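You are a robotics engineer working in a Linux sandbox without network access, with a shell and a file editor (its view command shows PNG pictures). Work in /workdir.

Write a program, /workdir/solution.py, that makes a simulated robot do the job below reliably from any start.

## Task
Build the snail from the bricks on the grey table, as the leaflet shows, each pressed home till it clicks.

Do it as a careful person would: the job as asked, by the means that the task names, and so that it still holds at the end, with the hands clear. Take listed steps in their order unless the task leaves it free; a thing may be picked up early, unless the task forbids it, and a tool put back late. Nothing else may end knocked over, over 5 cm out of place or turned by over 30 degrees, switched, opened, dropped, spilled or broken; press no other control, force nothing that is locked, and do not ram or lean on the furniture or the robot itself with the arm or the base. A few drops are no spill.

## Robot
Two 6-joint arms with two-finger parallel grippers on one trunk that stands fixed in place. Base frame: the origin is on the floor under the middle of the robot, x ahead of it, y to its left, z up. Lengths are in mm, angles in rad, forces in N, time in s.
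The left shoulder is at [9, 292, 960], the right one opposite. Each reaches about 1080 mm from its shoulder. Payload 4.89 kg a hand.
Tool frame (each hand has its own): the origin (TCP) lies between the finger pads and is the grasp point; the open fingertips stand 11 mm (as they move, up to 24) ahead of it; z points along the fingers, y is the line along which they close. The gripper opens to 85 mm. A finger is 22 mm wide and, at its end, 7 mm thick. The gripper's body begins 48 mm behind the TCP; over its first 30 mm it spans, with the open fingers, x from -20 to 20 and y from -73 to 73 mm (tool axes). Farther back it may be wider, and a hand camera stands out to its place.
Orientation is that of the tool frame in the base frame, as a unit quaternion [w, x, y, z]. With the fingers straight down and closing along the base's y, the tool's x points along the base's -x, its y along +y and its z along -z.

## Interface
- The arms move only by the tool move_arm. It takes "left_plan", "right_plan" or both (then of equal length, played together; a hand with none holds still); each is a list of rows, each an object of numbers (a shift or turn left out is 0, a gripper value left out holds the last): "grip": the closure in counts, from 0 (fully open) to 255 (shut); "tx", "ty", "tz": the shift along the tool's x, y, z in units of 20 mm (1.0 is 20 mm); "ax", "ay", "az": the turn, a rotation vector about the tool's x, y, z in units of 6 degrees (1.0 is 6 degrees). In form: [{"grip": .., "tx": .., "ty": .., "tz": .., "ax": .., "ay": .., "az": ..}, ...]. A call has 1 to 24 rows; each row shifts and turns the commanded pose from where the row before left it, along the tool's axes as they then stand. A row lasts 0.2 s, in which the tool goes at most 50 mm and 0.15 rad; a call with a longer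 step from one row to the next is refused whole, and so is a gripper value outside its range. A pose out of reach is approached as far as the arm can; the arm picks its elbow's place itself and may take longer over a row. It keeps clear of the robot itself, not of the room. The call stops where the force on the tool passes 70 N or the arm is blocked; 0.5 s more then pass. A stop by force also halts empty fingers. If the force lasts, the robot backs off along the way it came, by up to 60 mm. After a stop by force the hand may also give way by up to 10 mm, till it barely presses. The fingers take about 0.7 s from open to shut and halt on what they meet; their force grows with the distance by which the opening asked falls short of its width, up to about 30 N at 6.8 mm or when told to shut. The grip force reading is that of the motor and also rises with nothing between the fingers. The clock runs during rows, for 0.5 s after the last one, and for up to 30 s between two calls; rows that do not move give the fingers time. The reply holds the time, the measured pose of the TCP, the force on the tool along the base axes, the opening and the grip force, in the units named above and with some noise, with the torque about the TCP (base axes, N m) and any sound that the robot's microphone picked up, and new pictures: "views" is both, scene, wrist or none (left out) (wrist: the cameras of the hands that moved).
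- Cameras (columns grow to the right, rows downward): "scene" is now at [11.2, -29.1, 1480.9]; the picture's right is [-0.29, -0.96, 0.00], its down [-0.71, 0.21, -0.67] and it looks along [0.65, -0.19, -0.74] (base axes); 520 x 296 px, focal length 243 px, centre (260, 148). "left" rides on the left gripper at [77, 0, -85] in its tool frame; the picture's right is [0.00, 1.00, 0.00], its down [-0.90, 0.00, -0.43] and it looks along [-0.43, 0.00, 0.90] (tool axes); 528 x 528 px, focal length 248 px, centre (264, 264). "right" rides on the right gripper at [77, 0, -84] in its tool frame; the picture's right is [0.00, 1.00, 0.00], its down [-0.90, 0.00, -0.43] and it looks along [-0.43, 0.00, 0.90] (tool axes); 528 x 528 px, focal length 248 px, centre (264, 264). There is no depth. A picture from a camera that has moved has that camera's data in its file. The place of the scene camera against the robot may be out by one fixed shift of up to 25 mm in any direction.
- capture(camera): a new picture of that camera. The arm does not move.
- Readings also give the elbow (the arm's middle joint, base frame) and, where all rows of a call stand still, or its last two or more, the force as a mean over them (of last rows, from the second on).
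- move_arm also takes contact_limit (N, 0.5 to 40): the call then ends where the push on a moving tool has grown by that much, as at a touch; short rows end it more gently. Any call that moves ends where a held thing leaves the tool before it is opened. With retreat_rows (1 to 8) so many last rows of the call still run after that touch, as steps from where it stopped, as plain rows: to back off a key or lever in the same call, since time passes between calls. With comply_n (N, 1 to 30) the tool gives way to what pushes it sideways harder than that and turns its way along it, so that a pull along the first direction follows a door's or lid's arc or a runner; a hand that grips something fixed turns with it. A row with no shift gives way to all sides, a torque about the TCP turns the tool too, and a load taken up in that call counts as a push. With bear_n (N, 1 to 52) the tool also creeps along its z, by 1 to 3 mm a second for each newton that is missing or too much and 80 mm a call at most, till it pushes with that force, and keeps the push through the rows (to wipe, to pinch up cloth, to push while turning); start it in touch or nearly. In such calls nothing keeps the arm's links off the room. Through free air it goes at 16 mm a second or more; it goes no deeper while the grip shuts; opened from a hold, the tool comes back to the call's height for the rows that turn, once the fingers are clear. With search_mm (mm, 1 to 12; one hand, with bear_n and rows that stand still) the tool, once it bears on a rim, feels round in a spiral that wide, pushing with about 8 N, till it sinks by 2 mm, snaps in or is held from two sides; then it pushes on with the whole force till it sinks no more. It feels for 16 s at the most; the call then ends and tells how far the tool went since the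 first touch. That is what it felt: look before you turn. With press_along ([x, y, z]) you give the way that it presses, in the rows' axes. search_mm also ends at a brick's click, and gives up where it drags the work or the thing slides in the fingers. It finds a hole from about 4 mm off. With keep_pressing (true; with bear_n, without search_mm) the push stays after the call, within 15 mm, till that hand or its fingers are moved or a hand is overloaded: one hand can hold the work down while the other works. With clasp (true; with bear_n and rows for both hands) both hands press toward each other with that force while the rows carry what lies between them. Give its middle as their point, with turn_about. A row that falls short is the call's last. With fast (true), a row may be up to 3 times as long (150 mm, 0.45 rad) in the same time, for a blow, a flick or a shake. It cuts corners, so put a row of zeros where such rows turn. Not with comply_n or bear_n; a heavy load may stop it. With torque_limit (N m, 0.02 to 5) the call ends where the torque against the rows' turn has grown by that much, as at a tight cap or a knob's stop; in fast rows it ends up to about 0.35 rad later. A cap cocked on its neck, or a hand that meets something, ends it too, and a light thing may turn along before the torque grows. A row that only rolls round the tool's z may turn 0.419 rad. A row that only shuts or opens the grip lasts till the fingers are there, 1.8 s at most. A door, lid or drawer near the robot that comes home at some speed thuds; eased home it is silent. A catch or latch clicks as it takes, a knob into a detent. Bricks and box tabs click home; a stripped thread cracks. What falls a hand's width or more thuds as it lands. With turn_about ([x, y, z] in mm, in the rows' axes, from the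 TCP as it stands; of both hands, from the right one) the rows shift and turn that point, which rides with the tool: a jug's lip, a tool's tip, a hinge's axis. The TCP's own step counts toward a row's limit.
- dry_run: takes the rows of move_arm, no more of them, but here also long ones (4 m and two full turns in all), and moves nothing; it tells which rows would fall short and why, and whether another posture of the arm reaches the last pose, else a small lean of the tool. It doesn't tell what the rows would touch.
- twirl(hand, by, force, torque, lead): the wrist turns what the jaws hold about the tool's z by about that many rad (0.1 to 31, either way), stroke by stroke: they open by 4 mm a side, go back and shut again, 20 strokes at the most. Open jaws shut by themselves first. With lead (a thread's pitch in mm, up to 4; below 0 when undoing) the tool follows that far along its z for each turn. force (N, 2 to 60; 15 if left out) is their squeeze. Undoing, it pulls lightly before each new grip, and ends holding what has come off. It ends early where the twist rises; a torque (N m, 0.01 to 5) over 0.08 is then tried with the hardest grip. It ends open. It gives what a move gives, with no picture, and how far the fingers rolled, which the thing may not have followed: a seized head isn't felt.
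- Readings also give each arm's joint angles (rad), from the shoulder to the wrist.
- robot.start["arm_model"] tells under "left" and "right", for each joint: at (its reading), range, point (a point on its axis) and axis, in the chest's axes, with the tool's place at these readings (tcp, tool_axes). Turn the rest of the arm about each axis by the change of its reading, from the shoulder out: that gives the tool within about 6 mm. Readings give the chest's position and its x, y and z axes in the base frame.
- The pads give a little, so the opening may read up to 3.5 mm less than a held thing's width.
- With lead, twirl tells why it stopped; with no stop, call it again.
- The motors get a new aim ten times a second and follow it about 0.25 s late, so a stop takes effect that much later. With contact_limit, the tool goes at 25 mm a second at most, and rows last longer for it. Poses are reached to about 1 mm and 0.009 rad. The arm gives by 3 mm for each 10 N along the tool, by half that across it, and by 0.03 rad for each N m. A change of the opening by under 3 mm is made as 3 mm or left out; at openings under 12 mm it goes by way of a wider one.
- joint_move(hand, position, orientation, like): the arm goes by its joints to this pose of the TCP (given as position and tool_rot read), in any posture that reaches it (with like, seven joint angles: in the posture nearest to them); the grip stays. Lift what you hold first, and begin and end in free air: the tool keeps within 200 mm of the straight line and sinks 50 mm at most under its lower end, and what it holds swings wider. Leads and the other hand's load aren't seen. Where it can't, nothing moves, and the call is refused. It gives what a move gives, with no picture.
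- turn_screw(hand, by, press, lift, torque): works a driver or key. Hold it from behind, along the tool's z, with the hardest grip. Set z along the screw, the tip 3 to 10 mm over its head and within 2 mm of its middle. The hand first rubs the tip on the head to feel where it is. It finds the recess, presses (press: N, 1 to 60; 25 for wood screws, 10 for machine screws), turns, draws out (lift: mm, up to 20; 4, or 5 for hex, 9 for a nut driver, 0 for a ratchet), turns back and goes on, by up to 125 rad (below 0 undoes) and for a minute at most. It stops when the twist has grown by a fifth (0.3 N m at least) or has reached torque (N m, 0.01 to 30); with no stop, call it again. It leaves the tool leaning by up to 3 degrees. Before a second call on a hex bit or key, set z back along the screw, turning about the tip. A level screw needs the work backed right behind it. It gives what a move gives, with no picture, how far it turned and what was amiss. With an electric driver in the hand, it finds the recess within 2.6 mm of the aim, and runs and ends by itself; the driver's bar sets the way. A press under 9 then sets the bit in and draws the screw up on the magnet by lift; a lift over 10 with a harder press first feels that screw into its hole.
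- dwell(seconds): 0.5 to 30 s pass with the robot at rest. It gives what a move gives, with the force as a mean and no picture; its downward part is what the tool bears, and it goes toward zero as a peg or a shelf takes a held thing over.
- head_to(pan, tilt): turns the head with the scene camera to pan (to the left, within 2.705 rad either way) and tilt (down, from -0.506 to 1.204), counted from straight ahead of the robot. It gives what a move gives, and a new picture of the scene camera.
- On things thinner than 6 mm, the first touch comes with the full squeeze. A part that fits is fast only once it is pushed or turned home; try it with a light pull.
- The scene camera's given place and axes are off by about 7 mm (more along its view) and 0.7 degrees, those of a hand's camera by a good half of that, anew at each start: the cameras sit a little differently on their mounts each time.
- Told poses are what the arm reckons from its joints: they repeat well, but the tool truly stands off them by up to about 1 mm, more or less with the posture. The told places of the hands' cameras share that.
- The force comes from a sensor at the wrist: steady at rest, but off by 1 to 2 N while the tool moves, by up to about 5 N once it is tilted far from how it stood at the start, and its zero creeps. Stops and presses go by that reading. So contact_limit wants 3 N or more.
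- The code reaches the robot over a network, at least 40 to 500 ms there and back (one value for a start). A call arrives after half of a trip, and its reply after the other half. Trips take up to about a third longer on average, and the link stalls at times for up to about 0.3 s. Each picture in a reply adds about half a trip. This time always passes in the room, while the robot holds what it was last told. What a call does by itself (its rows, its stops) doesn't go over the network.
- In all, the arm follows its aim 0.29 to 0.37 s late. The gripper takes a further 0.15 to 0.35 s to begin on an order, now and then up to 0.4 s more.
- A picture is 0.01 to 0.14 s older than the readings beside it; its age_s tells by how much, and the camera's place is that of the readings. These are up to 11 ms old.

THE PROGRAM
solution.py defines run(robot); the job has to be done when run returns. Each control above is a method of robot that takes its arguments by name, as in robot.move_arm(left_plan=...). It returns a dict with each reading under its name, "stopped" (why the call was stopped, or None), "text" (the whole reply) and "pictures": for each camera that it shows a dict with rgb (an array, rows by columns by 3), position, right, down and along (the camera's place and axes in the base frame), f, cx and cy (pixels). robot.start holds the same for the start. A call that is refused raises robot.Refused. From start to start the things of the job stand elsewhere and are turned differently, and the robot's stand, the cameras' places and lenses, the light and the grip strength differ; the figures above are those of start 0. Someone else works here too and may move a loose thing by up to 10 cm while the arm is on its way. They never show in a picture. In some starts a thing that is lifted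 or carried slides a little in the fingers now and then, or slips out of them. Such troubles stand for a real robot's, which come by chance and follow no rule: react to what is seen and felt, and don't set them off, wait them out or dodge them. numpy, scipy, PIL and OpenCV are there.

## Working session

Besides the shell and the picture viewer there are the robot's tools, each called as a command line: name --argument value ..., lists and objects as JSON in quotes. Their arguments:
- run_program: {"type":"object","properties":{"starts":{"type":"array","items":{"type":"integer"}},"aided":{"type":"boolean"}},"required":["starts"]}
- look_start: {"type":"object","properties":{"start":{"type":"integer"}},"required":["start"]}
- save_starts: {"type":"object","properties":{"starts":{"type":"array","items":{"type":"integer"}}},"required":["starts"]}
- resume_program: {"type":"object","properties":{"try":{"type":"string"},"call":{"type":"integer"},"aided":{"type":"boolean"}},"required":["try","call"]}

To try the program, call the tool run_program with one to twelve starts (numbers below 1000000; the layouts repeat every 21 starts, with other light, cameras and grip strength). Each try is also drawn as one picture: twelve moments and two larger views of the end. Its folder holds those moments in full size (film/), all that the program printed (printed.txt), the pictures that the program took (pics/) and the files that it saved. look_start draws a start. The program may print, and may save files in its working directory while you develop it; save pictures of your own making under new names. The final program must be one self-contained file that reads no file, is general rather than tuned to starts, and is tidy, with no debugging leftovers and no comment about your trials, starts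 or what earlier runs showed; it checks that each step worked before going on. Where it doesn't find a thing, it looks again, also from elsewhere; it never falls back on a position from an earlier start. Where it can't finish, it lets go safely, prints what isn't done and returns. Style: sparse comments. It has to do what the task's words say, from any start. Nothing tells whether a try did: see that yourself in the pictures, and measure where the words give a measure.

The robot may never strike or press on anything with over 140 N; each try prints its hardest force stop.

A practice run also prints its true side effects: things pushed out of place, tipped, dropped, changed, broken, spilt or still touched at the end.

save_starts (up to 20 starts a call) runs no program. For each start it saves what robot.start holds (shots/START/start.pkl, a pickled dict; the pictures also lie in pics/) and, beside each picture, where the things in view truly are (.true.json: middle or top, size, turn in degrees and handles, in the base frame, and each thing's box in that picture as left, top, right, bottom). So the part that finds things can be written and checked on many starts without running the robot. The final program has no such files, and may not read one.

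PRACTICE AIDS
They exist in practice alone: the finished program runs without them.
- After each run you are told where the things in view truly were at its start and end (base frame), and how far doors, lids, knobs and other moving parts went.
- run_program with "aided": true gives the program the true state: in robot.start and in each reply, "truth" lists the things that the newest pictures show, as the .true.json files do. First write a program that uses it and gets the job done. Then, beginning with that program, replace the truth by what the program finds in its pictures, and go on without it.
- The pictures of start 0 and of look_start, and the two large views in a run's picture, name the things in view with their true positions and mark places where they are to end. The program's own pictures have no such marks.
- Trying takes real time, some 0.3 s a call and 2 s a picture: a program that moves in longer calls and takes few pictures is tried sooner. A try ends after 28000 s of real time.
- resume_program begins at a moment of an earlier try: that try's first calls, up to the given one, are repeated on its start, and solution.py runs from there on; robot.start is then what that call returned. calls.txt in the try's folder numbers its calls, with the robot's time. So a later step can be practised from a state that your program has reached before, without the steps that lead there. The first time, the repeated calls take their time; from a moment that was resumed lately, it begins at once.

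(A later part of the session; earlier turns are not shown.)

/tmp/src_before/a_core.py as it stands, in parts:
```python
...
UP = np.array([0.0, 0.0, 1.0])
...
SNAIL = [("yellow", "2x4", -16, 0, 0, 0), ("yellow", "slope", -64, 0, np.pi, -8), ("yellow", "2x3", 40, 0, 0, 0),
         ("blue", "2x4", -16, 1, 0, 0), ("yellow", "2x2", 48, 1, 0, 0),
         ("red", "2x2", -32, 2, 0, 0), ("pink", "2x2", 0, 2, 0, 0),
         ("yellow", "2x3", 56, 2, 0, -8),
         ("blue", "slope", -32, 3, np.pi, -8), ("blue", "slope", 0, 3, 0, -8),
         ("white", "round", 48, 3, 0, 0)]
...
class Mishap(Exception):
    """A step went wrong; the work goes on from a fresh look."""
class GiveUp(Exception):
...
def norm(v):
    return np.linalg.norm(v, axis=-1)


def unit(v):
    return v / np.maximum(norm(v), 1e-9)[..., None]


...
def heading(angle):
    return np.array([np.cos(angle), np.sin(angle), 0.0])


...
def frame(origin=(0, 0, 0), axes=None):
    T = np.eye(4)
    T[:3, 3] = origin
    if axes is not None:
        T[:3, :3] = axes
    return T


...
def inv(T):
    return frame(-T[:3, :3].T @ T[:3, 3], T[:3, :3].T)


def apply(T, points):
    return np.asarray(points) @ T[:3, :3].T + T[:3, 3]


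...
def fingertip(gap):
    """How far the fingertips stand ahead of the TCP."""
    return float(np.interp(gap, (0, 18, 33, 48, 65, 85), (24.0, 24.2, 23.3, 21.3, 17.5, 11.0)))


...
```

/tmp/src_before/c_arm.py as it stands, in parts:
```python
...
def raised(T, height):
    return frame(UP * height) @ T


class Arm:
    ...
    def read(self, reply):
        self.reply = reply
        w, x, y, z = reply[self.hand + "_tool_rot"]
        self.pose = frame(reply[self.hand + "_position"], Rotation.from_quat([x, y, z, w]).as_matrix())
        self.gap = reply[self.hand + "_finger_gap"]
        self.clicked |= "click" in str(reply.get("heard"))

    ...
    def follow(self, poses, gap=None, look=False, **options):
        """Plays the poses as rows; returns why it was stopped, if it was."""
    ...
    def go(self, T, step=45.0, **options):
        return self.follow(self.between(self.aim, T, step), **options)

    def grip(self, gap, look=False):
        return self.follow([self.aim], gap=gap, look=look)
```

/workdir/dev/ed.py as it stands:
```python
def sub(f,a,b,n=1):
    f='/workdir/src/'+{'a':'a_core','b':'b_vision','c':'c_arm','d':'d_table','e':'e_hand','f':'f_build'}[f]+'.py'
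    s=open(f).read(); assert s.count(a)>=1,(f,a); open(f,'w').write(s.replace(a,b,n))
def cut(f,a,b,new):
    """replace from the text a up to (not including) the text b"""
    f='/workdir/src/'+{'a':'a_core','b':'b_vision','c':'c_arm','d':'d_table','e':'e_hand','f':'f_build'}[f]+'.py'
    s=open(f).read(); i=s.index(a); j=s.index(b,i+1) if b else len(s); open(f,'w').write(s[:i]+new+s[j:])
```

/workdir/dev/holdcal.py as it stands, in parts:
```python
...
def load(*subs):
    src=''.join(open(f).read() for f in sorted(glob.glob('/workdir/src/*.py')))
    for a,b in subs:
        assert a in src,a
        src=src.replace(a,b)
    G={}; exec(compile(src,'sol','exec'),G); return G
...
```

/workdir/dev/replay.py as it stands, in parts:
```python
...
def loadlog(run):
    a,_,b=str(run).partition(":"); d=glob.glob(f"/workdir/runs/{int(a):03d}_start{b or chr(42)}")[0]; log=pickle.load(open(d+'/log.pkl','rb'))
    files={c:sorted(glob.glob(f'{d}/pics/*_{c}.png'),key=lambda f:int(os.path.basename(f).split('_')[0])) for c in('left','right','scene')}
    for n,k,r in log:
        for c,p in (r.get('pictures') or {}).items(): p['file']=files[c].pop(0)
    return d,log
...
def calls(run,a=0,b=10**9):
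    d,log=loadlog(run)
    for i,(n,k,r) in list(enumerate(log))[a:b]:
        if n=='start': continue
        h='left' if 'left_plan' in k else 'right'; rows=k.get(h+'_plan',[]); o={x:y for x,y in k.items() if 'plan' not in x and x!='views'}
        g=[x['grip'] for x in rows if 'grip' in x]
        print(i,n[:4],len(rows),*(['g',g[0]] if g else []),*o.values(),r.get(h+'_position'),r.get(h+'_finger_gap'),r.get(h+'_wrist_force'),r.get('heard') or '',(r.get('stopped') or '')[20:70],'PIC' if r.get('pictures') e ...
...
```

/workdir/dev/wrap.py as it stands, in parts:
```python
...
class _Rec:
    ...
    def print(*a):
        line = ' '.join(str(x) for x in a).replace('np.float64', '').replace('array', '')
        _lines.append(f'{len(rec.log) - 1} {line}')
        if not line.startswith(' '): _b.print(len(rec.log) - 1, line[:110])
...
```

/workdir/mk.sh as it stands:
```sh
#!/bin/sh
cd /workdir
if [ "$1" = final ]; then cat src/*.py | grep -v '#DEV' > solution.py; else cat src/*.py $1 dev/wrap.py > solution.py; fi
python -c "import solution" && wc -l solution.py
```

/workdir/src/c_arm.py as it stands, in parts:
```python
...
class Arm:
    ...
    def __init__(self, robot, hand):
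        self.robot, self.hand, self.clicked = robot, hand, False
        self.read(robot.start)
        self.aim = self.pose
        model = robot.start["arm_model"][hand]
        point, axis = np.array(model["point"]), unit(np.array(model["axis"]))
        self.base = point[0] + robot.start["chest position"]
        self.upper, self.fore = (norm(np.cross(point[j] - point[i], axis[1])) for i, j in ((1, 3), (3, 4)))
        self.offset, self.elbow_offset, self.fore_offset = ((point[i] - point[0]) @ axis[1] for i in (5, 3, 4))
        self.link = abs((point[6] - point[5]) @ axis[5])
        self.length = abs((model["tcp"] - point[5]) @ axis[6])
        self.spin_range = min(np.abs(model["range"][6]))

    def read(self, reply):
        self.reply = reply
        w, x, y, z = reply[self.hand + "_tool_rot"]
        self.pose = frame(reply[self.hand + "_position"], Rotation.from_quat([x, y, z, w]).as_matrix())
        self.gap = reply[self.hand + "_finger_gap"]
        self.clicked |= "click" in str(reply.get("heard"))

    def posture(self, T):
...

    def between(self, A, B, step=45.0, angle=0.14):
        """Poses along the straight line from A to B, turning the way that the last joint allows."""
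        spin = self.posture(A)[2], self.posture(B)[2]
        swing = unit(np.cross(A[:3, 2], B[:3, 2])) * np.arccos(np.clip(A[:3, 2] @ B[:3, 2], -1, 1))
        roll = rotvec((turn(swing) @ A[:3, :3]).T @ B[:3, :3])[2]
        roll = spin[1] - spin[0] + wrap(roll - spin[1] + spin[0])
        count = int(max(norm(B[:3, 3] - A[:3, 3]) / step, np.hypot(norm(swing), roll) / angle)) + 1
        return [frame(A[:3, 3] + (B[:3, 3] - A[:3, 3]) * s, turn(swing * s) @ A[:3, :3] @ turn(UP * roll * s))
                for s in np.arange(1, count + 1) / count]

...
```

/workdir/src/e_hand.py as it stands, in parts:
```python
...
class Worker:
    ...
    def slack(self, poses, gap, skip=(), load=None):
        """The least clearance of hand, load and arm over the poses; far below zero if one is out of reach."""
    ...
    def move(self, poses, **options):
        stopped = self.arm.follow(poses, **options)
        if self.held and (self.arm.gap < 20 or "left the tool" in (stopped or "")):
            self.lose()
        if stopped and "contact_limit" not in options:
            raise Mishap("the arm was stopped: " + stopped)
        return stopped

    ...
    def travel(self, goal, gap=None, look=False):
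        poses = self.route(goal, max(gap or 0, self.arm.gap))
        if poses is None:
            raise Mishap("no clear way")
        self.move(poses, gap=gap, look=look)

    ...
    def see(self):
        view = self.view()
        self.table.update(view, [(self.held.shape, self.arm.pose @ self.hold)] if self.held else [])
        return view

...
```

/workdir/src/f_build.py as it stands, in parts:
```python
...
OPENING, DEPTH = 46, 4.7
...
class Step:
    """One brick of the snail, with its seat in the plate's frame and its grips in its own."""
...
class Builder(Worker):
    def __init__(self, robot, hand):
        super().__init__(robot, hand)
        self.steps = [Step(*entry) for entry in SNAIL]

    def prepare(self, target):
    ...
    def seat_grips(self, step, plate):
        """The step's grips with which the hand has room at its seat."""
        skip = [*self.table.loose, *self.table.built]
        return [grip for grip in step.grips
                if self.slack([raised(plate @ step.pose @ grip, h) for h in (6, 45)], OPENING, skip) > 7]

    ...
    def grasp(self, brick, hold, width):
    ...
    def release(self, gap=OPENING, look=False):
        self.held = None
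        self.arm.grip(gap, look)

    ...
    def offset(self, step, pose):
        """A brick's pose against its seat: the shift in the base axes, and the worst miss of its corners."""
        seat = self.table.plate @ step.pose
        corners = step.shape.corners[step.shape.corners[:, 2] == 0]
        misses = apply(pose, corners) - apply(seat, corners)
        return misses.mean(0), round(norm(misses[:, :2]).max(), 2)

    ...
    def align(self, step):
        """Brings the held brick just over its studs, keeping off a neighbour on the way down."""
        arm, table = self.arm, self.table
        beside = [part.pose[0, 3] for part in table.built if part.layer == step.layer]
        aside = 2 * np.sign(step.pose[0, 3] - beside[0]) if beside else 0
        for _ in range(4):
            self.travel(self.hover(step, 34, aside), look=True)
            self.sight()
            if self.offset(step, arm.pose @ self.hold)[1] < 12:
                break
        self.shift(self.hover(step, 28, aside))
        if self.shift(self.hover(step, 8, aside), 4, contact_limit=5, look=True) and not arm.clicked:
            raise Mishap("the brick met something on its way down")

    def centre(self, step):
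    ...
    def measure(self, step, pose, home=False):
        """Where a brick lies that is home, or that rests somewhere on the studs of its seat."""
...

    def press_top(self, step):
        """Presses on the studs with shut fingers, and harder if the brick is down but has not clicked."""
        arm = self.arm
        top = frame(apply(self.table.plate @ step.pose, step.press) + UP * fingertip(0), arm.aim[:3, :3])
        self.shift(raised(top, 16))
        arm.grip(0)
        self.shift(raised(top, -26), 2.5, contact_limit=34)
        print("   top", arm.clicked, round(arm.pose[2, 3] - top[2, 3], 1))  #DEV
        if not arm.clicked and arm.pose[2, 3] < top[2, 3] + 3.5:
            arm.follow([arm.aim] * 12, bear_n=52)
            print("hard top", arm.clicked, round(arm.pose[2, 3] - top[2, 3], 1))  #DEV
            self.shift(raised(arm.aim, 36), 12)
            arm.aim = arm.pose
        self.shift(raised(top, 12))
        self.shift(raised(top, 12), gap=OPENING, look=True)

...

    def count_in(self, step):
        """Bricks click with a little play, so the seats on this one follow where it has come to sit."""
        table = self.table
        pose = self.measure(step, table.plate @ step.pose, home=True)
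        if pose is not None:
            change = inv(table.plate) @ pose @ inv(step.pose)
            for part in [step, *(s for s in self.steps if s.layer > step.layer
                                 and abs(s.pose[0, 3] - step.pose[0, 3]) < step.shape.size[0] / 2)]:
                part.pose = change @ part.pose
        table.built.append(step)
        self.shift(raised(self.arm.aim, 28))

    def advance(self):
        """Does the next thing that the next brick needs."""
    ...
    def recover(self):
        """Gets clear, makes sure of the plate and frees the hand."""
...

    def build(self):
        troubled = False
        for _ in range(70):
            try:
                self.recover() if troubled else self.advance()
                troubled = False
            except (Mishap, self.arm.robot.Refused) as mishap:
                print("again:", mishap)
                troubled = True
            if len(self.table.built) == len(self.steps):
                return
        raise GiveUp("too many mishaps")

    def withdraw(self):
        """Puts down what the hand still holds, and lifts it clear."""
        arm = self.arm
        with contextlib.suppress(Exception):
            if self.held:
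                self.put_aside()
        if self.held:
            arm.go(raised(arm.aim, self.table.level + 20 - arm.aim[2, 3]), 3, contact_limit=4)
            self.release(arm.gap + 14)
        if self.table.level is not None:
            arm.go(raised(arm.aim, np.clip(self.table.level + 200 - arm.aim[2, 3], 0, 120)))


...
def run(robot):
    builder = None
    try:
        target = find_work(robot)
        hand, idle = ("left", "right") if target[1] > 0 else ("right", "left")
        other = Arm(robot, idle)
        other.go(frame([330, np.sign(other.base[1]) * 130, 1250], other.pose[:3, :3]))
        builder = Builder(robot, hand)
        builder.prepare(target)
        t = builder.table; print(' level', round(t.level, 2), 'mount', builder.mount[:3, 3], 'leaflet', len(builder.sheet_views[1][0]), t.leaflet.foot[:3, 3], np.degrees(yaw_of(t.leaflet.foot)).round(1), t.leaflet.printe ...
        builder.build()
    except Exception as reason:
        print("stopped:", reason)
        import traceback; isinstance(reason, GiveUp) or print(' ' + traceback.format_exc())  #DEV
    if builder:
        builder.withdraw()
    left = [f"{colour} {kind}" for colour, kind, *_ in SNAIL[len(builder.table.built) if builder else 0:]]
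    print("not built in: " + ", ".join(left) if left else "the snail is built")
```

View /workdir/pics/m1.png

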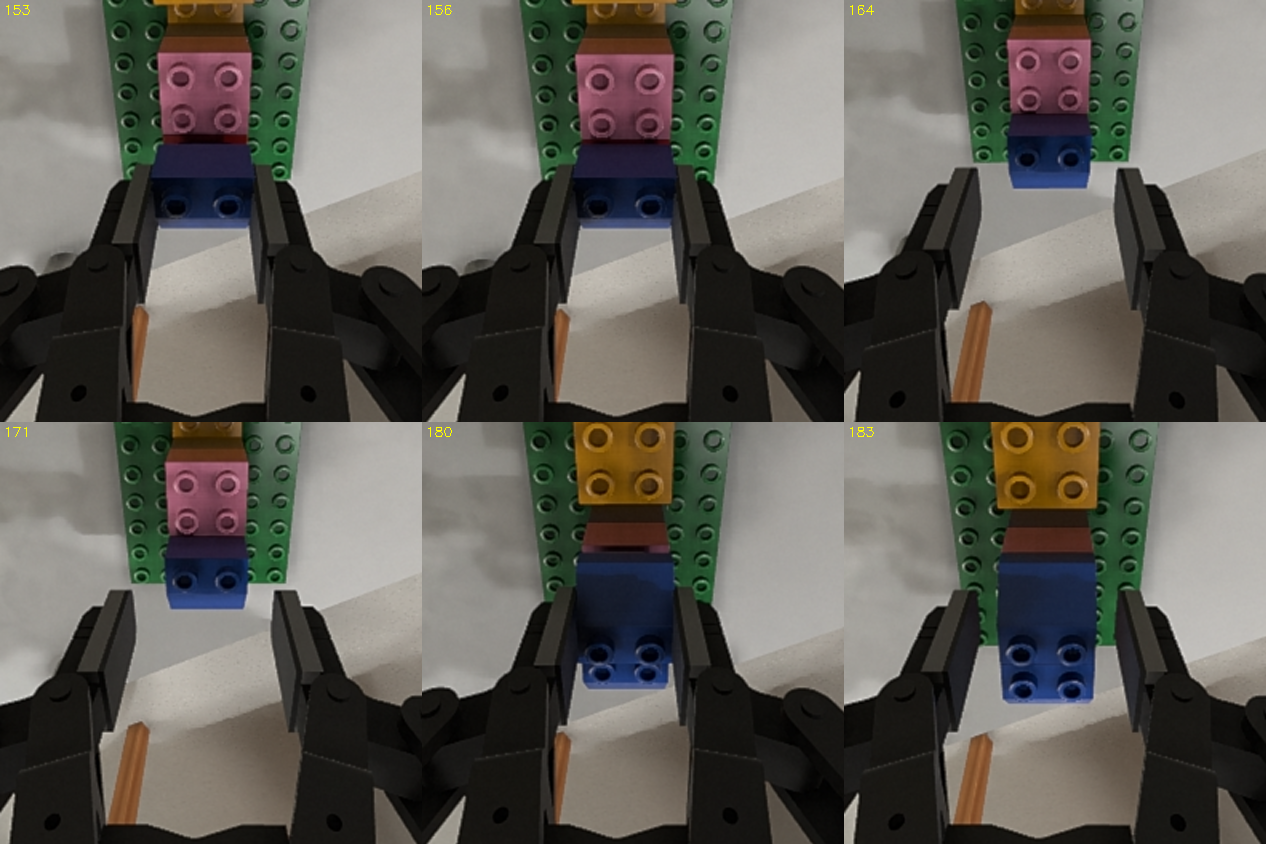

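```bash
cd /workdir && cat > /tmp/x.py <<'E'
import sys; sys.path[:0]=['/workdir/dev']
from replay import *
import collections, re
tab=collections.defaultdict(collections.Counter); sounds=collections.Counter()
for d in sorted(glob.glob('/workdir/runs/01[1-5]*')):
    log=pickle.load(open(d+'/log.pkl','rb'))
    txt=open(d+'/full.txt').read() if os.path.exists(d+'/full.txt') else ''
    cl=[(k,l) for k,l in enumerate(log) if 'click' in str(l[2].get('heard'))]
    for l in log:
        if l[2].get('heard'): sounds[str(l[2]['heard'])]+=1
    s=''
    for i,(k,l) in enumerate(cl):
        kw=l[1]; h='right' if 'right_plan' in kw else 'left'
        kind='H' if 'bear_n' in kw else ('T' if l[2][h+'_finger_gap']<10 else ('d' if kw.get('contact_limit')==5 else 'w' if len(kw[h+'_plan'])>15 else '.'))
        s+=kind; tab[i][kind]+=1
    tilts={}
    for l in log[-8:]:
        for x in l[2].get('truth',[]):
            if x.get('tilt') and 'leaflet' not in x['name']: tilts[x['name']]=x['tilt']
    print(d[-11:],len(cl),s,'built' if 'snail is built' in txt else '',tilts if len(cl)>=10 else '')
print(sounds)
for i in tab: print(i,dict(tab[i]))
E
python /tmp/x.py
```

```text
/011_start0 11 .TT.T...TT.  {'yellow two-by-four brick': 1, 'blue two-by-four brick': 1, 'red two-by-two brick': 1, 'pink two-by-two brick': 1, 'blue two-by-two sloped brick': 1}
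/011_start1 10 .TT.......  {'blue two-by-four brick': 1, 'red two-by-two brick': 1, 'pink two-by-two brick': 1}
011_start12 4 T.TT  
011_start15 8 TTTT....  
/011_start2 4 T.TT  
012_start10 11 TwTT.......  {'yellow two-by-two sloped brick': 1}
012_start11 11 T.TT.......  {}
012_start12 11 T.TT....Tw.  {'red two-by-two brick': 1, 'blue two-by-two sloped brick': 1}
012_start13 11 T.TT.....T.  {}
012_start14 11 T.TT....T..  {}
012_start15 11 TTTT.w.....  {}
/012_start2 8 TTTTTww.  
/012_start3 0   
/012_start5 11 T.TT....T..  {}
/012_start7 11 T.TT.....w.  {}
/012_start8 11 T.TT..w.w..  {}
/012_start9 11 TTTT.......  {}
013_start16 3 T.T  
013_start17 5 T.TT.  
013_start18 5 T.TT.  
013_start19 4 HTTT  
/013_start3 4 T.TT  
/013_start6 5 T.TT.  
014_start24 9 T.TT.w...  
014_start27 7 H.TT...  
014_start37 7 H.TT...  
014_start38 6 T.TH..  
014_start39 5 T.TTw  
014_start40 9 T.TTw....  
015_start21 11 T.TT....... built {}
015_start22 11 H.TT....... built {}
015_start23 10 T.TT...... built {'blue two-by-two sloped brick': 2}
015_start25 11 H.TTT...H.. built {}
015_start26 11 T.TT...w... built {}
015_start28 11 T.TT.w..w.. built {}
015_start29 11 T.TT....... built {}
015_start30 11 T.TT.w..... built {}
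015_start31 11 T.TT....... built {}
015_start32 11 H.TH....... built {}
015_start33 11 T.TTw..T... built {'blue two-by-two sloped brick': 1}
015_start34 11 T.TT...T... built {}
Counter({'click': 352, 'thud': 16, 'click, click': 2, 'pop': 1, 'pop, click': 1, 'thud, thud': 1, 'thud, thud, thud': 1})
0 {'.': 2, 'T': 32, 'H': 6}
1 {'T': 7, '.': 32, 'w': 1}
2 {'T': 40}
3 {'.': 2, 'T': 35, 'H': 2}
4 {'T': 3, '.': 29, 'w': 3}
5 {'.': 26, 'w': 5}
6 {'.': 28, 'w': 2}
7 {'.': 25, 'w': 1, 'T': 2}
8 {'T': 4, '.': 19, 'w': 2, 'H': 1}
9 {'T': 2, '.': 20, 'w': 2}
10 {'.': 22}
```

```bash
cd /workdir && cat > /tmp/x.py <<'E'
import sys; sys.path[:0]=['/workdir/dev']
from replay import *
for d in sorted(glob.glob('/workdir/runs/0*')):
    if not os.path.exists(d+'/log.pkl'): continue
    log=pickle.load(open(d+'/log.pkl','rb'))
    for k,l in enumerate(log):
        h=str(l[2].get('heard'))
        if 'pop' in h or 'click, click' in h:
            print(d,k,h); a,b=d.split('/')[-1].split('_start'); calls(f'{a}:{b}',k-2,k+3)
            print([x for x in open(d+'/full.txt') if x.split()[0].isdigit() and k-12<int(x.split()[0])<k+4][-9:])
E
python /tmp/x.py | cut -c1-600
```

```text
/workdir/runs/008_start4 55 pop
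53 move 1 [774.4, -286.6, 810.6] 31.5 [-0.1, 0.1, -0.8]   
54 move 7 [571.8, -228.8, 806.4] 31.5 [0.6, -0.2, -1.0]   PIC
55 move 1 [573.1, -228.0, 787.6] 31.5 [-3.7, 0.2, 27.3] pop  
56 move 9 3 [572.5, -228.3, 788.0] 31.5 [0.3, 0.1, 2.1]  ght hand): the force on the tool changed by as muc 
57 move 1 g 118 [571.2, -229.1, 787.7] 46.0 [-0.3, -0.2, 1.6]   Traceback (most recent call last):
  File "/tmp/x.py", line 10, in <module>
    print([x for x in open(d+'/full.txt') if x.split()[0].isdigit() and k-12<int(x.split()[0])<k+4][-9:])
                      ~~~~^^^^^^^^^^^^^^^
FileNotFoundError: [Errno 2] No such file or directory: '/workdir/runs/008_start4/full.txt'
```

```bash
cd /workdir && sed -i 's/^            print(\[x for x in open.*$/            print("".join(open(d+"\/printed.txt").readlines()[-14:]) if "01" in d else "")/' /tmp/x.py && python /tmp/x.py | cut -c1-200
```

```text
/workdir/runs/008_start4 55 pop
53 move 1 [774.4, -286.6, 810.6] 31.5 [-0.1, 0.1, -0.8]   
54 move 7 [571.8, -228.8, 806.4] 31.5 [0.6, -0.2, -1.0]   PIC
55 move 1 [573.1, -228.0, 787.6] 31.5 [-3.7, 0.2, 27.3] pop  
56 move 9 3 [572.5, -228.3, 788.0] 31.5 [0.3, 0.1, 2.1]  ght hand): the force on the tool changed by as muc 
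57 move 1 g 118 [571.2, -229.1, 787.7] 46.0 [-0.3, -0.2, 1.6]   

/workdir/runs/011_start1 142 pop
140 move 1 [748.3, -287.9, 823.1] 31.6 [0.4, -0.7, 0.0]   
141 move 12 14 [748.5, -288.2, 816.0] 31.6 [0.1, -0.6, 1.6] click ight hand): the force on the tool changed by as mu PIC
142 move 1 g 117 [748.4, -288.1, 816.0] 46.3 [0.1, -0.3, 0.3] pop  
143 move 1 [747.8, -288.2, 843.2] 46.3 [0.0, -0.1, -0.1]   
144 move 16 g 117 [443.6, 21.6, 809.0] 46.3 [-0.3, -0.7, 0.1]   PIC
19 relocate yellow 2x4
76 relocate blue 2x4

/workdir/runs/011_start1 168 click, click
166 move 7 5 [725.4, -269.6, 844.0] 31.6 [0.2, -0.8, 0.1]   PIC
167 move 1 [725.5, -269.4, 841.8] 31.6 [0.3, -0.5, 0.0]   
168 move 12 14 [725.7, -269.6, 835.3] 31.6 [0.5, -0.2, 0.5] click, click ight hand): the force on the tool changed by as mu PIC
169 move 1 g 117 [725.6, -269.6, 835.3] 46.3 [0.5, -0.4, 0.3]   
170 move 1 [725.3, -269.6, 862.7] 46.3 [0.0, -1.1, -0.8]   
19 relocate yellow 2x4
76 relocate blue 2x4

/workdir/runs/011_start1 180 click, click
178 move 7 5 [747.1, -287.8, 843.0] 31.6 [0.2, -0.5, -0.1]   PIC
179 move 1 [745.3, -286.2, 841.0] 31.6 [0.3, -0.3, 0.1]   
180 move 12 14 [745.9, -286.2, 834.7] 31.6 [0.4, -0.6, 0.6] click, click ight hand): the force on the tool changed by as mu PIC
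181 move 1 g 117 [745.8, -286.2, 834.7] 46.3 [0.1, -0.7, 0.2]   
182 move 1 [745.1, -285.8, 862.4] 46.3 [0.1, -1.0, 0.1]   
19 relocate yellow 2x4
76 relocate blue 2x4

/workdir/runs/012_start12 178 pop, click
176 move 1 [907.6, -493.4, 867.0] 46.3 [0.1, -0.8, 0.6]   
177 move 1 g 255 [907.6, -493.7, 867.3] 0.0 [0.4, -0.6, 0.7]   
178 move 17 38 [908.4, -494.5, 851.5] 0.0 [-0.3, -0.3, 5.1] pop, click ight hand): the force on the tool changed by as mu 
179 move 1 [907.3, -493.1, 861.6] 0.0 [0.6, -0.4, -0.1]   
180 move 2 g 117 [907.3, -493.1, 862.1] 46.1 [0.2, -0.8, 0.0]   PIC
24 move plate
77 relocate blue 2x4
118 relocate red 2x2
```

```bash
cd /workdir && cat > /tmp/x.py <<'E'
import sys; sys.path[:0]=['/workdir/dev']
from replay import *
from scipy.spatial.transform import Rotation as Ro
np.set_printoptions(precision=1,suppress=True,linewidth=200)
for d in sorted(glob.glob('/workdir/runs/0*')):
    if not os.path.exists(d+'/log.pkl'): continue
    log=pickle.load(open(d+'/log.pkl','rb'))
    for k,(n,kw,r) in enumerate(log):
        h='right' if 'right_plan' in kw else 'left'
        if n=='move_arm' and r[h+'_wrist_force'][2]>12:
            F=np.array(r[h+'_wrist_force']); p=np.array(r[h+'_position']); w,x,y,z=r[h+'_tool_rot']; R=Ro.from_quat([x,y,z,w]).as_matrix()
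            out=(p-[9,-292,0])[:2]; rr=np.linalg.norm(out); out/=rr
            print(d[-11:],k,kw.get('bear_n'),r[h+'_finger_gap'],'r',round(rr),'F',F,'rad/tan',np.array([F[:2]@out,np.cross(np.r_[out,0],F)[2]]),'tool',F@R,'M',np.array(r[h+'_moment'])@R*1000,r.get('heard'))
E
python /tmp/x.py | cut -c1-200; cat > /tmp/y.py <<'E'
import sys; sys.path[:0]=['/workdir/dev']
from replay import *
d,log=loadlog('12:12')
for k in range(160,len(log)):
    s=[(x['name'][:18],x['centre'],x['tilt']) for x in log[k][2].get('truth',[]) if x['centre'][2]>790 and x['centre'][2]<840 and ('blue' in x['name'] or 'red' in x['name'] or 'pink' in x['name'])]
    if s and log[k][2].get('pictures'): print(k,s)
calls('12:12',170,181)
E
python /tmp/y.py | cut -c1-260
```

```text
/008_start4 55 None 31.5 r 568 F [-3.7  0.2 27.3] rad/tan [-3.7  0.6] tool [ -2.4   1.9 -27.4] M [403.1 394.2 137.6] pop
011_start12 55 None 31.6 r 938 F [-2.3  0.3 12.7] rad/tan [-2.3 -0.5] tool [ -1.1  -2.2 -12.7] M [176.1 -39.6  28.9] click
013_start18 111 None 16.8 r 758 F [137.7  34.2  30.8] rad/tan [141.3 -12.3] tool [ -58.5 -113.5   69.1] M [-4190.9  3582.4  3929.9] None
013_start19 47 52 0.0 r 813 F [-13.9  -1.9  51.4] rad/tan [-13.9  -1.6] tool [  5.5 -12.5 -51.5] M [166.9  51.6  -9.2] click
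013_start19 48 None 0.0 r 814 F [-0.6 -0.8 27.6] rad/tan [-0.6 -0.8] tool [ -0.3  -1.  -27.6] M [-112.7 -124.1   -9.8] None
/013_start3 172 None 51.5 r 738 F [  2.2 -10.4  34.2] rad/tan [  0.1 -10.6] tool [  2.1 -11.8 -33.7] M [1194.8   91.2   16.6] None
014_start27 49 52 0.0 r 747 F [-16.6  -0.3  53.4] rad/tan [-16.6  -1.1] tool [ 14.2   7.8 -53.5] M [ 51.2 198.5 -13.2] click
014_start37 38 52 0.0 r 711 F [-12.5  -2.6  52.5] rad/tan [-12.5  -2.4] tool [  5.8 -10.5 -52.7] M [100.3 234.3  21.6] click
014_start38 121 52 0.0 r 775 F [-13.2  -0.2  51.4] rad/tan [-13.1  -1.7] tool [  9.    8.8 -51.6] M [-29.1 119.1  27.7] click
015_start22 47 52 0.0 r 724 F [-12.7  -2.7  53.5] rad/tan [-12.8  -2.4] tool [ -7.5   9.4 -53.7] M [-157.  -272.     1.6] click
015_start23 161 52 0.0 r 756 F [-10.7   2.2  52.9] rad/tan [-10.8   1.3] tool [ -8.6  -5.2 -53.1] M [ 111.7 -268.4   -0.1] None
015_start23 168 52 0.0 r 756 F [-10.1   1.8  52.9] rad/tan [-10.2   0.9] tool [ -8.5  -4.4 -53. ] M [ 165.5 -271.3  -11.2] None
015_start25 36 52 0.0 r 802 F [-12.5  -1.4  52.5] rad/tan [-12.5  -1.8] tool [  8.5  -8.5 -52.6] M [137.6 273.3 -19.8] click
015_start25 163 52 0.0 r 794 F [-10.4  -0.9  51.7] rad/tan [-10.4  -1.1] tool [  7.3  -6.8 -51.8] M [283.8 173.1   8.4] click
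015_start32 35 52 0.0 r 800 F [-14.9  -1.6  51.9] rad/tan [-14.9  -1.4] tool [ 10.5  -9.9 -52.1] M [  7.9  58.  -19.2] click
015_start32 83 52 0.0 r 800 F [-15.4  -2.1  51.1] rad/tan [-15.4  -1.9] tool [ 10.4 -11.  -51.2] M [ 87.8 237.4 -39. ] click
160 [('red two-by-two bri', [905.0, -500.0, 797.0], 0), ('pink two-by-two br', [922.0, -473.0, 797.0], 0)]
162 [('red two-by-two bri', [904.0, -500.0, 797.0], 0), ('pink two-by-two br', [922.0, -473.0, 797.0], 0)]
163 [('red two-by-two bri', [904.0, -500.0, 797.0], 0), ('pink two-by-two br', [922.0, -473.0, 797.0], 0)]
165 [('red two-by-two bri', [904.0, -500.0, 797.0], 0), ('pink two-by-two br', [922.0, -473.0, 797.0], 0)]
170 [('red two-by-two bri', [904.0, -500.0, 797.0], 0), ('pink two-by-two br', [922.0, -473.0, 797.0], 0)]
172 [('red two-by-two bri', [904.0, -500.0, 797.0], 0), ('pink two-by-two br', [922.0, -473.0, 797.0], 0), ('blue two-by-two sl', [905.0, -499.0, 826.0], 0)]
174 [('red two-by-two bri', [904.0, -500.0, 797.0], 0), ('pink two-by-two br', [922.0, -473.0, 797.0], 0), ('blue two-by-two sl', [905.0, -499.0, 820.0], 1)]
180 [('red two-by-two bri', [905.0, -500.0, 797.0], 1), ('pink two-by-two br', [922.0, -473.0, 797.0], 0), ('blue two-by-two sl', [905.0, -499.0, 816.0], 2)]
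182 [('red two-by-two bri', [905.0, -500.0, 797.0], 1), ('pink two-by-two br', [922.0, -473.0, 797.0], 0), ('blue two-by-two sl', [905.0, -499.0, 816.0], 2)]
187 [('red two-by-two bri', [905.0, -500.0, 797.0], 1), ('pink two-by-two br', [922.0, -473.0, 797.0], 0), ('blue two-by-two sl', [905.0, -499.0, 816.0], 2)]
189 [('red two-by-two bri', [905.0, -500.0, 797.0], 1), ('pink two-by-two br', [922.0, -473.0, 797.0], 0), ('blue two-by-two sl', [923.0, -471.0, 824.0], 0), ('blue two-by-two sl', [905.0, -499.0, 816.0], 2)]
191 [('red two-by-two bri', [905.0, -500.0, 797.0], 1), ('pink two-by-two br', [922.0, -473.0, 797.0], 0), ('blue two-by-two sl', [923.0, -473.0, 820.0], 0), ('blue two-by-two sl', [905.0, -500.0, 816.0], 2)]
192 [('red two-by-two bri', [905.0, -500.0, 797.0], 1), ('pink two-by-two br', [923.0, -474.0, 797.0], 0), ('blue two-by-two sl', [923.0, -474.0, 816.0], 0), ('blue two-by-two sl', [905.0, -500.0, 816.0], 1)]
193 [('red two-by-two bri', [905.0, -500.0, 797.0], 1), ('pink two-by-two br', [922.0, -473.0, 797.0], 0), ('blue two-by-two sl', [922.0, -473.0, 816.0], 0), ('blue two-by-two sl', [905.0, -500.0, 816.0], 1)]
195 [('red two-by-two bri', [905.0, -500.0, 797.0], 1), ('pink two-by-two br', [922.0, -473.0, 797.0], 0), ('blue two-by-two sl', [922.0, -473.0, 816.0], 0), ('blue two-by-two sl', [905.0, -500.0, 816.0], 1)]
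200 [('red two-by-two bri', [905.0, -500.0, 797.0], 1), ('pink two-by-two br', [922.0, -473.0, 797.0], 0), ('blue two-by-two sl', [922.0, -473.0, 816.0], 0), ('blue two-by-two sl', [905.0, -500.0, 816.0], 1)]
202 [('red two-by-two bri', [905.0, -500.0, 797.0], 1), ('pink two-by-two br', [922.0, -473.0, 797.0], 0), ('blue two-by-two sl', [922.0, -473.0, 816.0], 0), ('blue two-by-two sl', [905.0, -500.0, 816.0], 1)]
204 [('red two-by-two bri', [905.0, -500.0, 797.0], 1), ('pink two-by-two br', [922.0, -474.0, 797.0], 0), ('blue two-by-two sl', [922.0, -474.0, 816.0], 0), ('blue two-by-two sl', [905.0, -500.0, 816.0], 1)]
205 [('red two-by-two bri', [905.0, -500.0, 797.0], 1), ('pink two-by-two br', [922.0, -474.0, 797.0], 0), ('blue two-by-two sl', [922.0, -474.0, 816.0], 0), ('blue two-by-two sl', [905.0, -500.0, 816.0], 1)]
207 [('red two-by-two bri', [905.0, -500.0, 797.0], 1), ('pink two-by-two br', [922.0, -474.0, 797.0], 0), ('blue two-by-two sl', [922.0, -474.0, 816.0], 0), ('blue two-by-two sl', [905.0, -500.0, 816.0], 1)]
170 move 17 [903.3, -498.0, 868.8] 31.6 [0.3, -0.1, 0.4]   PIC
171 move 1 [907.3, -496.6, 865.0] 31.6 [-0.1, -0.4, 1.1]   
172 move 7 5 [906.9, -496.7, 845.4] 31.6 [-0.5, -0.4, 0.6]   PIC
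173 move 1 [907.1, -496.6, 843.5] 31.6 [-0.1, -0.2, 0.3]   
174 move 12 14 [906.9, -496.3, 839.2] 31.6 [-0.8, -0.9, 4.0]  ight hand): the force on the tool changed by as mu PIC
175 move 1 g 117 [906.9, -496.4, 838.0] 46.3 [-0.6, -0.5, 1.0]   
176 move 1 [907.6, -493.4, 867.0] 46.3 [0.1, -0.8, 0.6]   
177 move 1 g 255 [907.6, -493.7, 867.3] 0.0 [0.4, -0.6, 0.7]   
178 move 17 38 [908.4, -494.5, 851.5] 0.0 [-0.3, -0.3, 5.1] pop, click ight hand): the force on the tool changed by as mu 
179 move 1 [907.3, -493.1, 861.6] 0.0 [0.6, -0.4, -0.1]   
180 move 2 g 117 [907.3, -493.1, 862.1] 46.1 [0.2, -0.8, 0.0]   PIC
```

```bash
cd /workdir && python - <<'E'
import sys; sys.path.insert(0,'dev')
from ed import *
sub('c','self.robot, self.hand, self.clicked = robot, hand, False','self.robot, self.hand, self.clicks, self.pops = robot, hand, 0, 0')
sub('c','''        self.clicked |= "click" in str(reply.get("heard"))
''','''        self.clicks += str(reply.get("heard")).count("click")
        self.pops += str(reply.get("heard")).count("pop")
''')
sub('c','''    def between(self''','''    def bearing(self, T):
        """The way to aim a push at T so that it acts straight down: the arm gives outward under load."""
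        return 0.25 * unit((self.base - T[:3, 3]) * (1, 1, 0)) - UP

    def between(self''')
sub('f','''        self.steps = [Step(*entry) for entry in SNAIL]
''','''        self.steps, self.clicks_before = [Step(*entry) for entry in SNAIL], 0

    @property
    def clicked(self):
        return self.arm.clicks > self.clicks_before

    @property
    def firm(self):
        return self.arm.clicks - self.arm.pops >= len(self.table.built)
''')
sub('f','and not arm.clicked:\n            raise Mishap("the brick met','and not self.clicked:\n            raise Mishap("the brick met')
cut('f','    def press_top(self','    def count_in(self','''    def top_pose(self, step):
        """The shut fingertips on the studs of a brick that is home."""
        arm, seat = self.arm, self.table.plate @ step.pose
        grips = self.seat_grips(step, self.table.plate) or step.grips
        axes = max(((seat @ grip)[:3, :3] for grip in grips), key=lambda axes: axes[:, 0] @ arm.aim[:3, 0])
        return frame(apply(seat, step.press) + UP * fingertip(0), axes)

    def press_top(self, step):
        """Presses on the studs with shut fingers, and harder if the brick is down but has not clicked."""
        arm, top = self.arm, self.top_pose(step)
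        way = arm.bearing(top) - (self.table.plate @ step.pose)[:3, 0] * step.press[0] / 80 * (step.kind == "slope")
        self.clicks_before = arm.clicks
        self.shift(raised(top, 16))
        arm.grip(0)
        self.move([raised(top, h) for h in np.arange(13.5, 0, -2.5)] + [frame(way * d) @ top for d in np.arange(1.5, 27, 2.5)],
                  contact_limit=34)
        print("   top", self.clicked, round(arm.pose[2, 3] - top[2, 3], 1), arm.reply["right_wrist_force"])  #DEV
        if not self.clicked and arm.pose[2, 3] < top[2, 3] + 3.5:
            arm.follow([arm.aim] * 12, bear_n=52, press_along=[float(v) for v in unit(way) @ arm.aim[:3, :3]])
            print("hard top", self.clicked, round(arm.pose[2, 3] - top[2, 3], 1), arm.reply["right_wrist_force"])  #DEV
            self.move([frame(-way * d) @ arm.aim for d in (8, 16)] + [raised(frame(-way * 16) @ arm.aim, 20)])
            arm.aim = arm.pose
        self.shift(raised(top, 12))
        self.shift(raised(top, 12), gap=OPENING, look=True)

    def bear_down(self, start, free, force, lead_in=()):
        """Pushes the held brick down from start, where it has about the free way to go."""
        slant = (self.arm.bearing(start) + UP) * 0.8
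        poses = [frame(slant * max(d - free, 0) - UP * d) @ start for d in np.arange(1.4, free + force, 1.4)]
        self.move([*lead_in, *poses][:23], contact_limit=force, look=True)

    def press_held(self, step, force):
        """Presses the brick onto its studs with the fingers; returns whether the studs have entered."""
        arm = self.arm
        self.centre(step)
        print("   hover", self.offset(step, arm.pose @ self.hold))  #DEV
        self.bear_down(arm.aim, self.offset(step, arm.pose @ self.hold)[0][2] - 1.5, force)
        print("   press", self.clicked, self.offset(step, arm.pose @ self.hold), arm.reply["right_wrist_force"])  #DEV
        if self.clicked:
            return True
        felt = self.offset(step, arm.pose @ self.hold)[0][2]
        pose = self.measure(step, arm.pose @ self.hold)
        if pose is not None:
            self.hold = inv(arm.pose) @ pose
        shift, miss = self.offset(step, arm.pose @ self.hold)
        height = (felt + shift[2]) / 2
        if height > 3.1 and miss < 2:
            start, middle = arm.pose[2, 3], frame(-shift * (0.7, 0.7, 0)) @ arm.aim
            circle = [frame(heading(k * np.pi / 6) * 1.4 - UP * (1.5 + k / 8)) @ middle for k in range(13)]
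            self.bear_down(raised(middle, -1.6), 1.5, force, circle)
            height += arm.pose[2, 3] - start
            print("   wiggle", self.clicked, round(height, 1), self.offset(step, arm.pose @ self.hold))  #DEV
        return self.clicked or height < 2 or (height < 3.7 and miss < 2)

    def seat(self, step):
        """Presses the held brick home, in the fingers or else from above."""
        arm, brick = self.arm, self.held
        self.clicks_before = arm.clicks
        self.align(step)
        for attempt in range(5):
            force = 20 if step.kind == "slope" or attempt > 1 else 14
            if self.clicked or self.press_held(step, force) or attempt in (1, 3):
                pose = arm.pose @ self.hold
                self.release(look=self.clicked)
                if not self.clicked:
                    self.press_top(step)
                if self.clicked:
                    return self.count_in(step)
                pose = self.measure(step, pose)
                if pose is None:
                    raise Mishap(f"the {step} left its seat")
                self.shift(pose @ inv(self.hold), 8)
                self.grasp(brick, self.hold, 32)
                if self.offset(step, pose)[0][2] < 1.5:
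                    self.bear_down(arm.aim, 0, 28)
                    print("regrip press", self.clicked)  #DEV
                    self.release(look=True)
                    return self.count_in(step)
            self.shift(raised(arm.pose, 6), look=True)
        raise Mishap(f"the {step} did not go home")

    def firm_up(self):
        """Presses on the topmost bricks till there has been a click for each brick and for each pop."""
        table = self.table
        for step in reversed(table.built):
            if not self.firm and self.slack([raised(self.top_pose(step), 3)], 0) > 1.5:
                print("firm up", step)  #DEV
                self.travel(raised(self.top_pose(step), 30), gap=OPENING, look=True)
                self.see()
                if not table.plate_seen:
                    raise Mishap("the plate has moved")
                self.press_top(step)

''')
sub('f','''        table.built.append(step)
        self.shift(raised(self.arm.aim, 28))
''','''        table.built.append(step)
        self.shift(raised(self.arm.aim, 28))
        self.firm_up()
''')
cut('f','    def build(self','    def withdraw','''    def build(self):
        troubled, last_presses = False, 2
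        for _ in range(70):
            try:
                if troubled:
                    self.recover()
                elif len(self.table.built) < len(self.steps):
                    self.advance()
                elif self.firm:
                    return
                elif last_presses:
                    last_presses -= 1
                    self.firm_up()
                else:
                    raise GiveUp("a brick has not clicked home")
                troubled = False
            except (Mishap, self.arm.robot.Refused) as mishap:
                print("again:", mishap)
                troubled = True
        raise GiveUp("too many mishaps")

''')
sub('f','''    print("not built in: " + ", ".join(left) if left else "the snail is built")''','''    if left:
        print("not built in:", ", ".join(left))
    else:
        print("the snail is built" if builder.firm else "all bricks are in place, but not all are pressed home")''')
E
grep -n "arm.clicked" src/*.py; cat > dev/e9.py <<'E'

_held = Builder.press_held
def _weak(B, step, force):
    return _held(B, step, 5 if step.layer >= 2 else force)
Builder.press_held = _weak
_build = Builder.build
def _extra(B):
    _build(B); B.arm.pops += 1; B.firm_up(); B.arm.pops -= 1; print('net', B.arm.clicks, B.arm.pops)
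Builder.build = _extra
E
./mk.sh dev/e9.py
```

```text
1699 solution.py
```

```bash
cd /workdir && python - <<'E'
import sys; sys.path.insert(0,'dev')
from ed import *
sub('f','np.arange(1.4, free + force, 1.4)]','np.arange(1.4, free + 6 + force / 3, 1.4)]')
sub('f','[*lead_in, *poses][:23]','[*lead_in, *poses]')
E
./mk.sh dev/e9.py
```

```text
1699 solution.py
```

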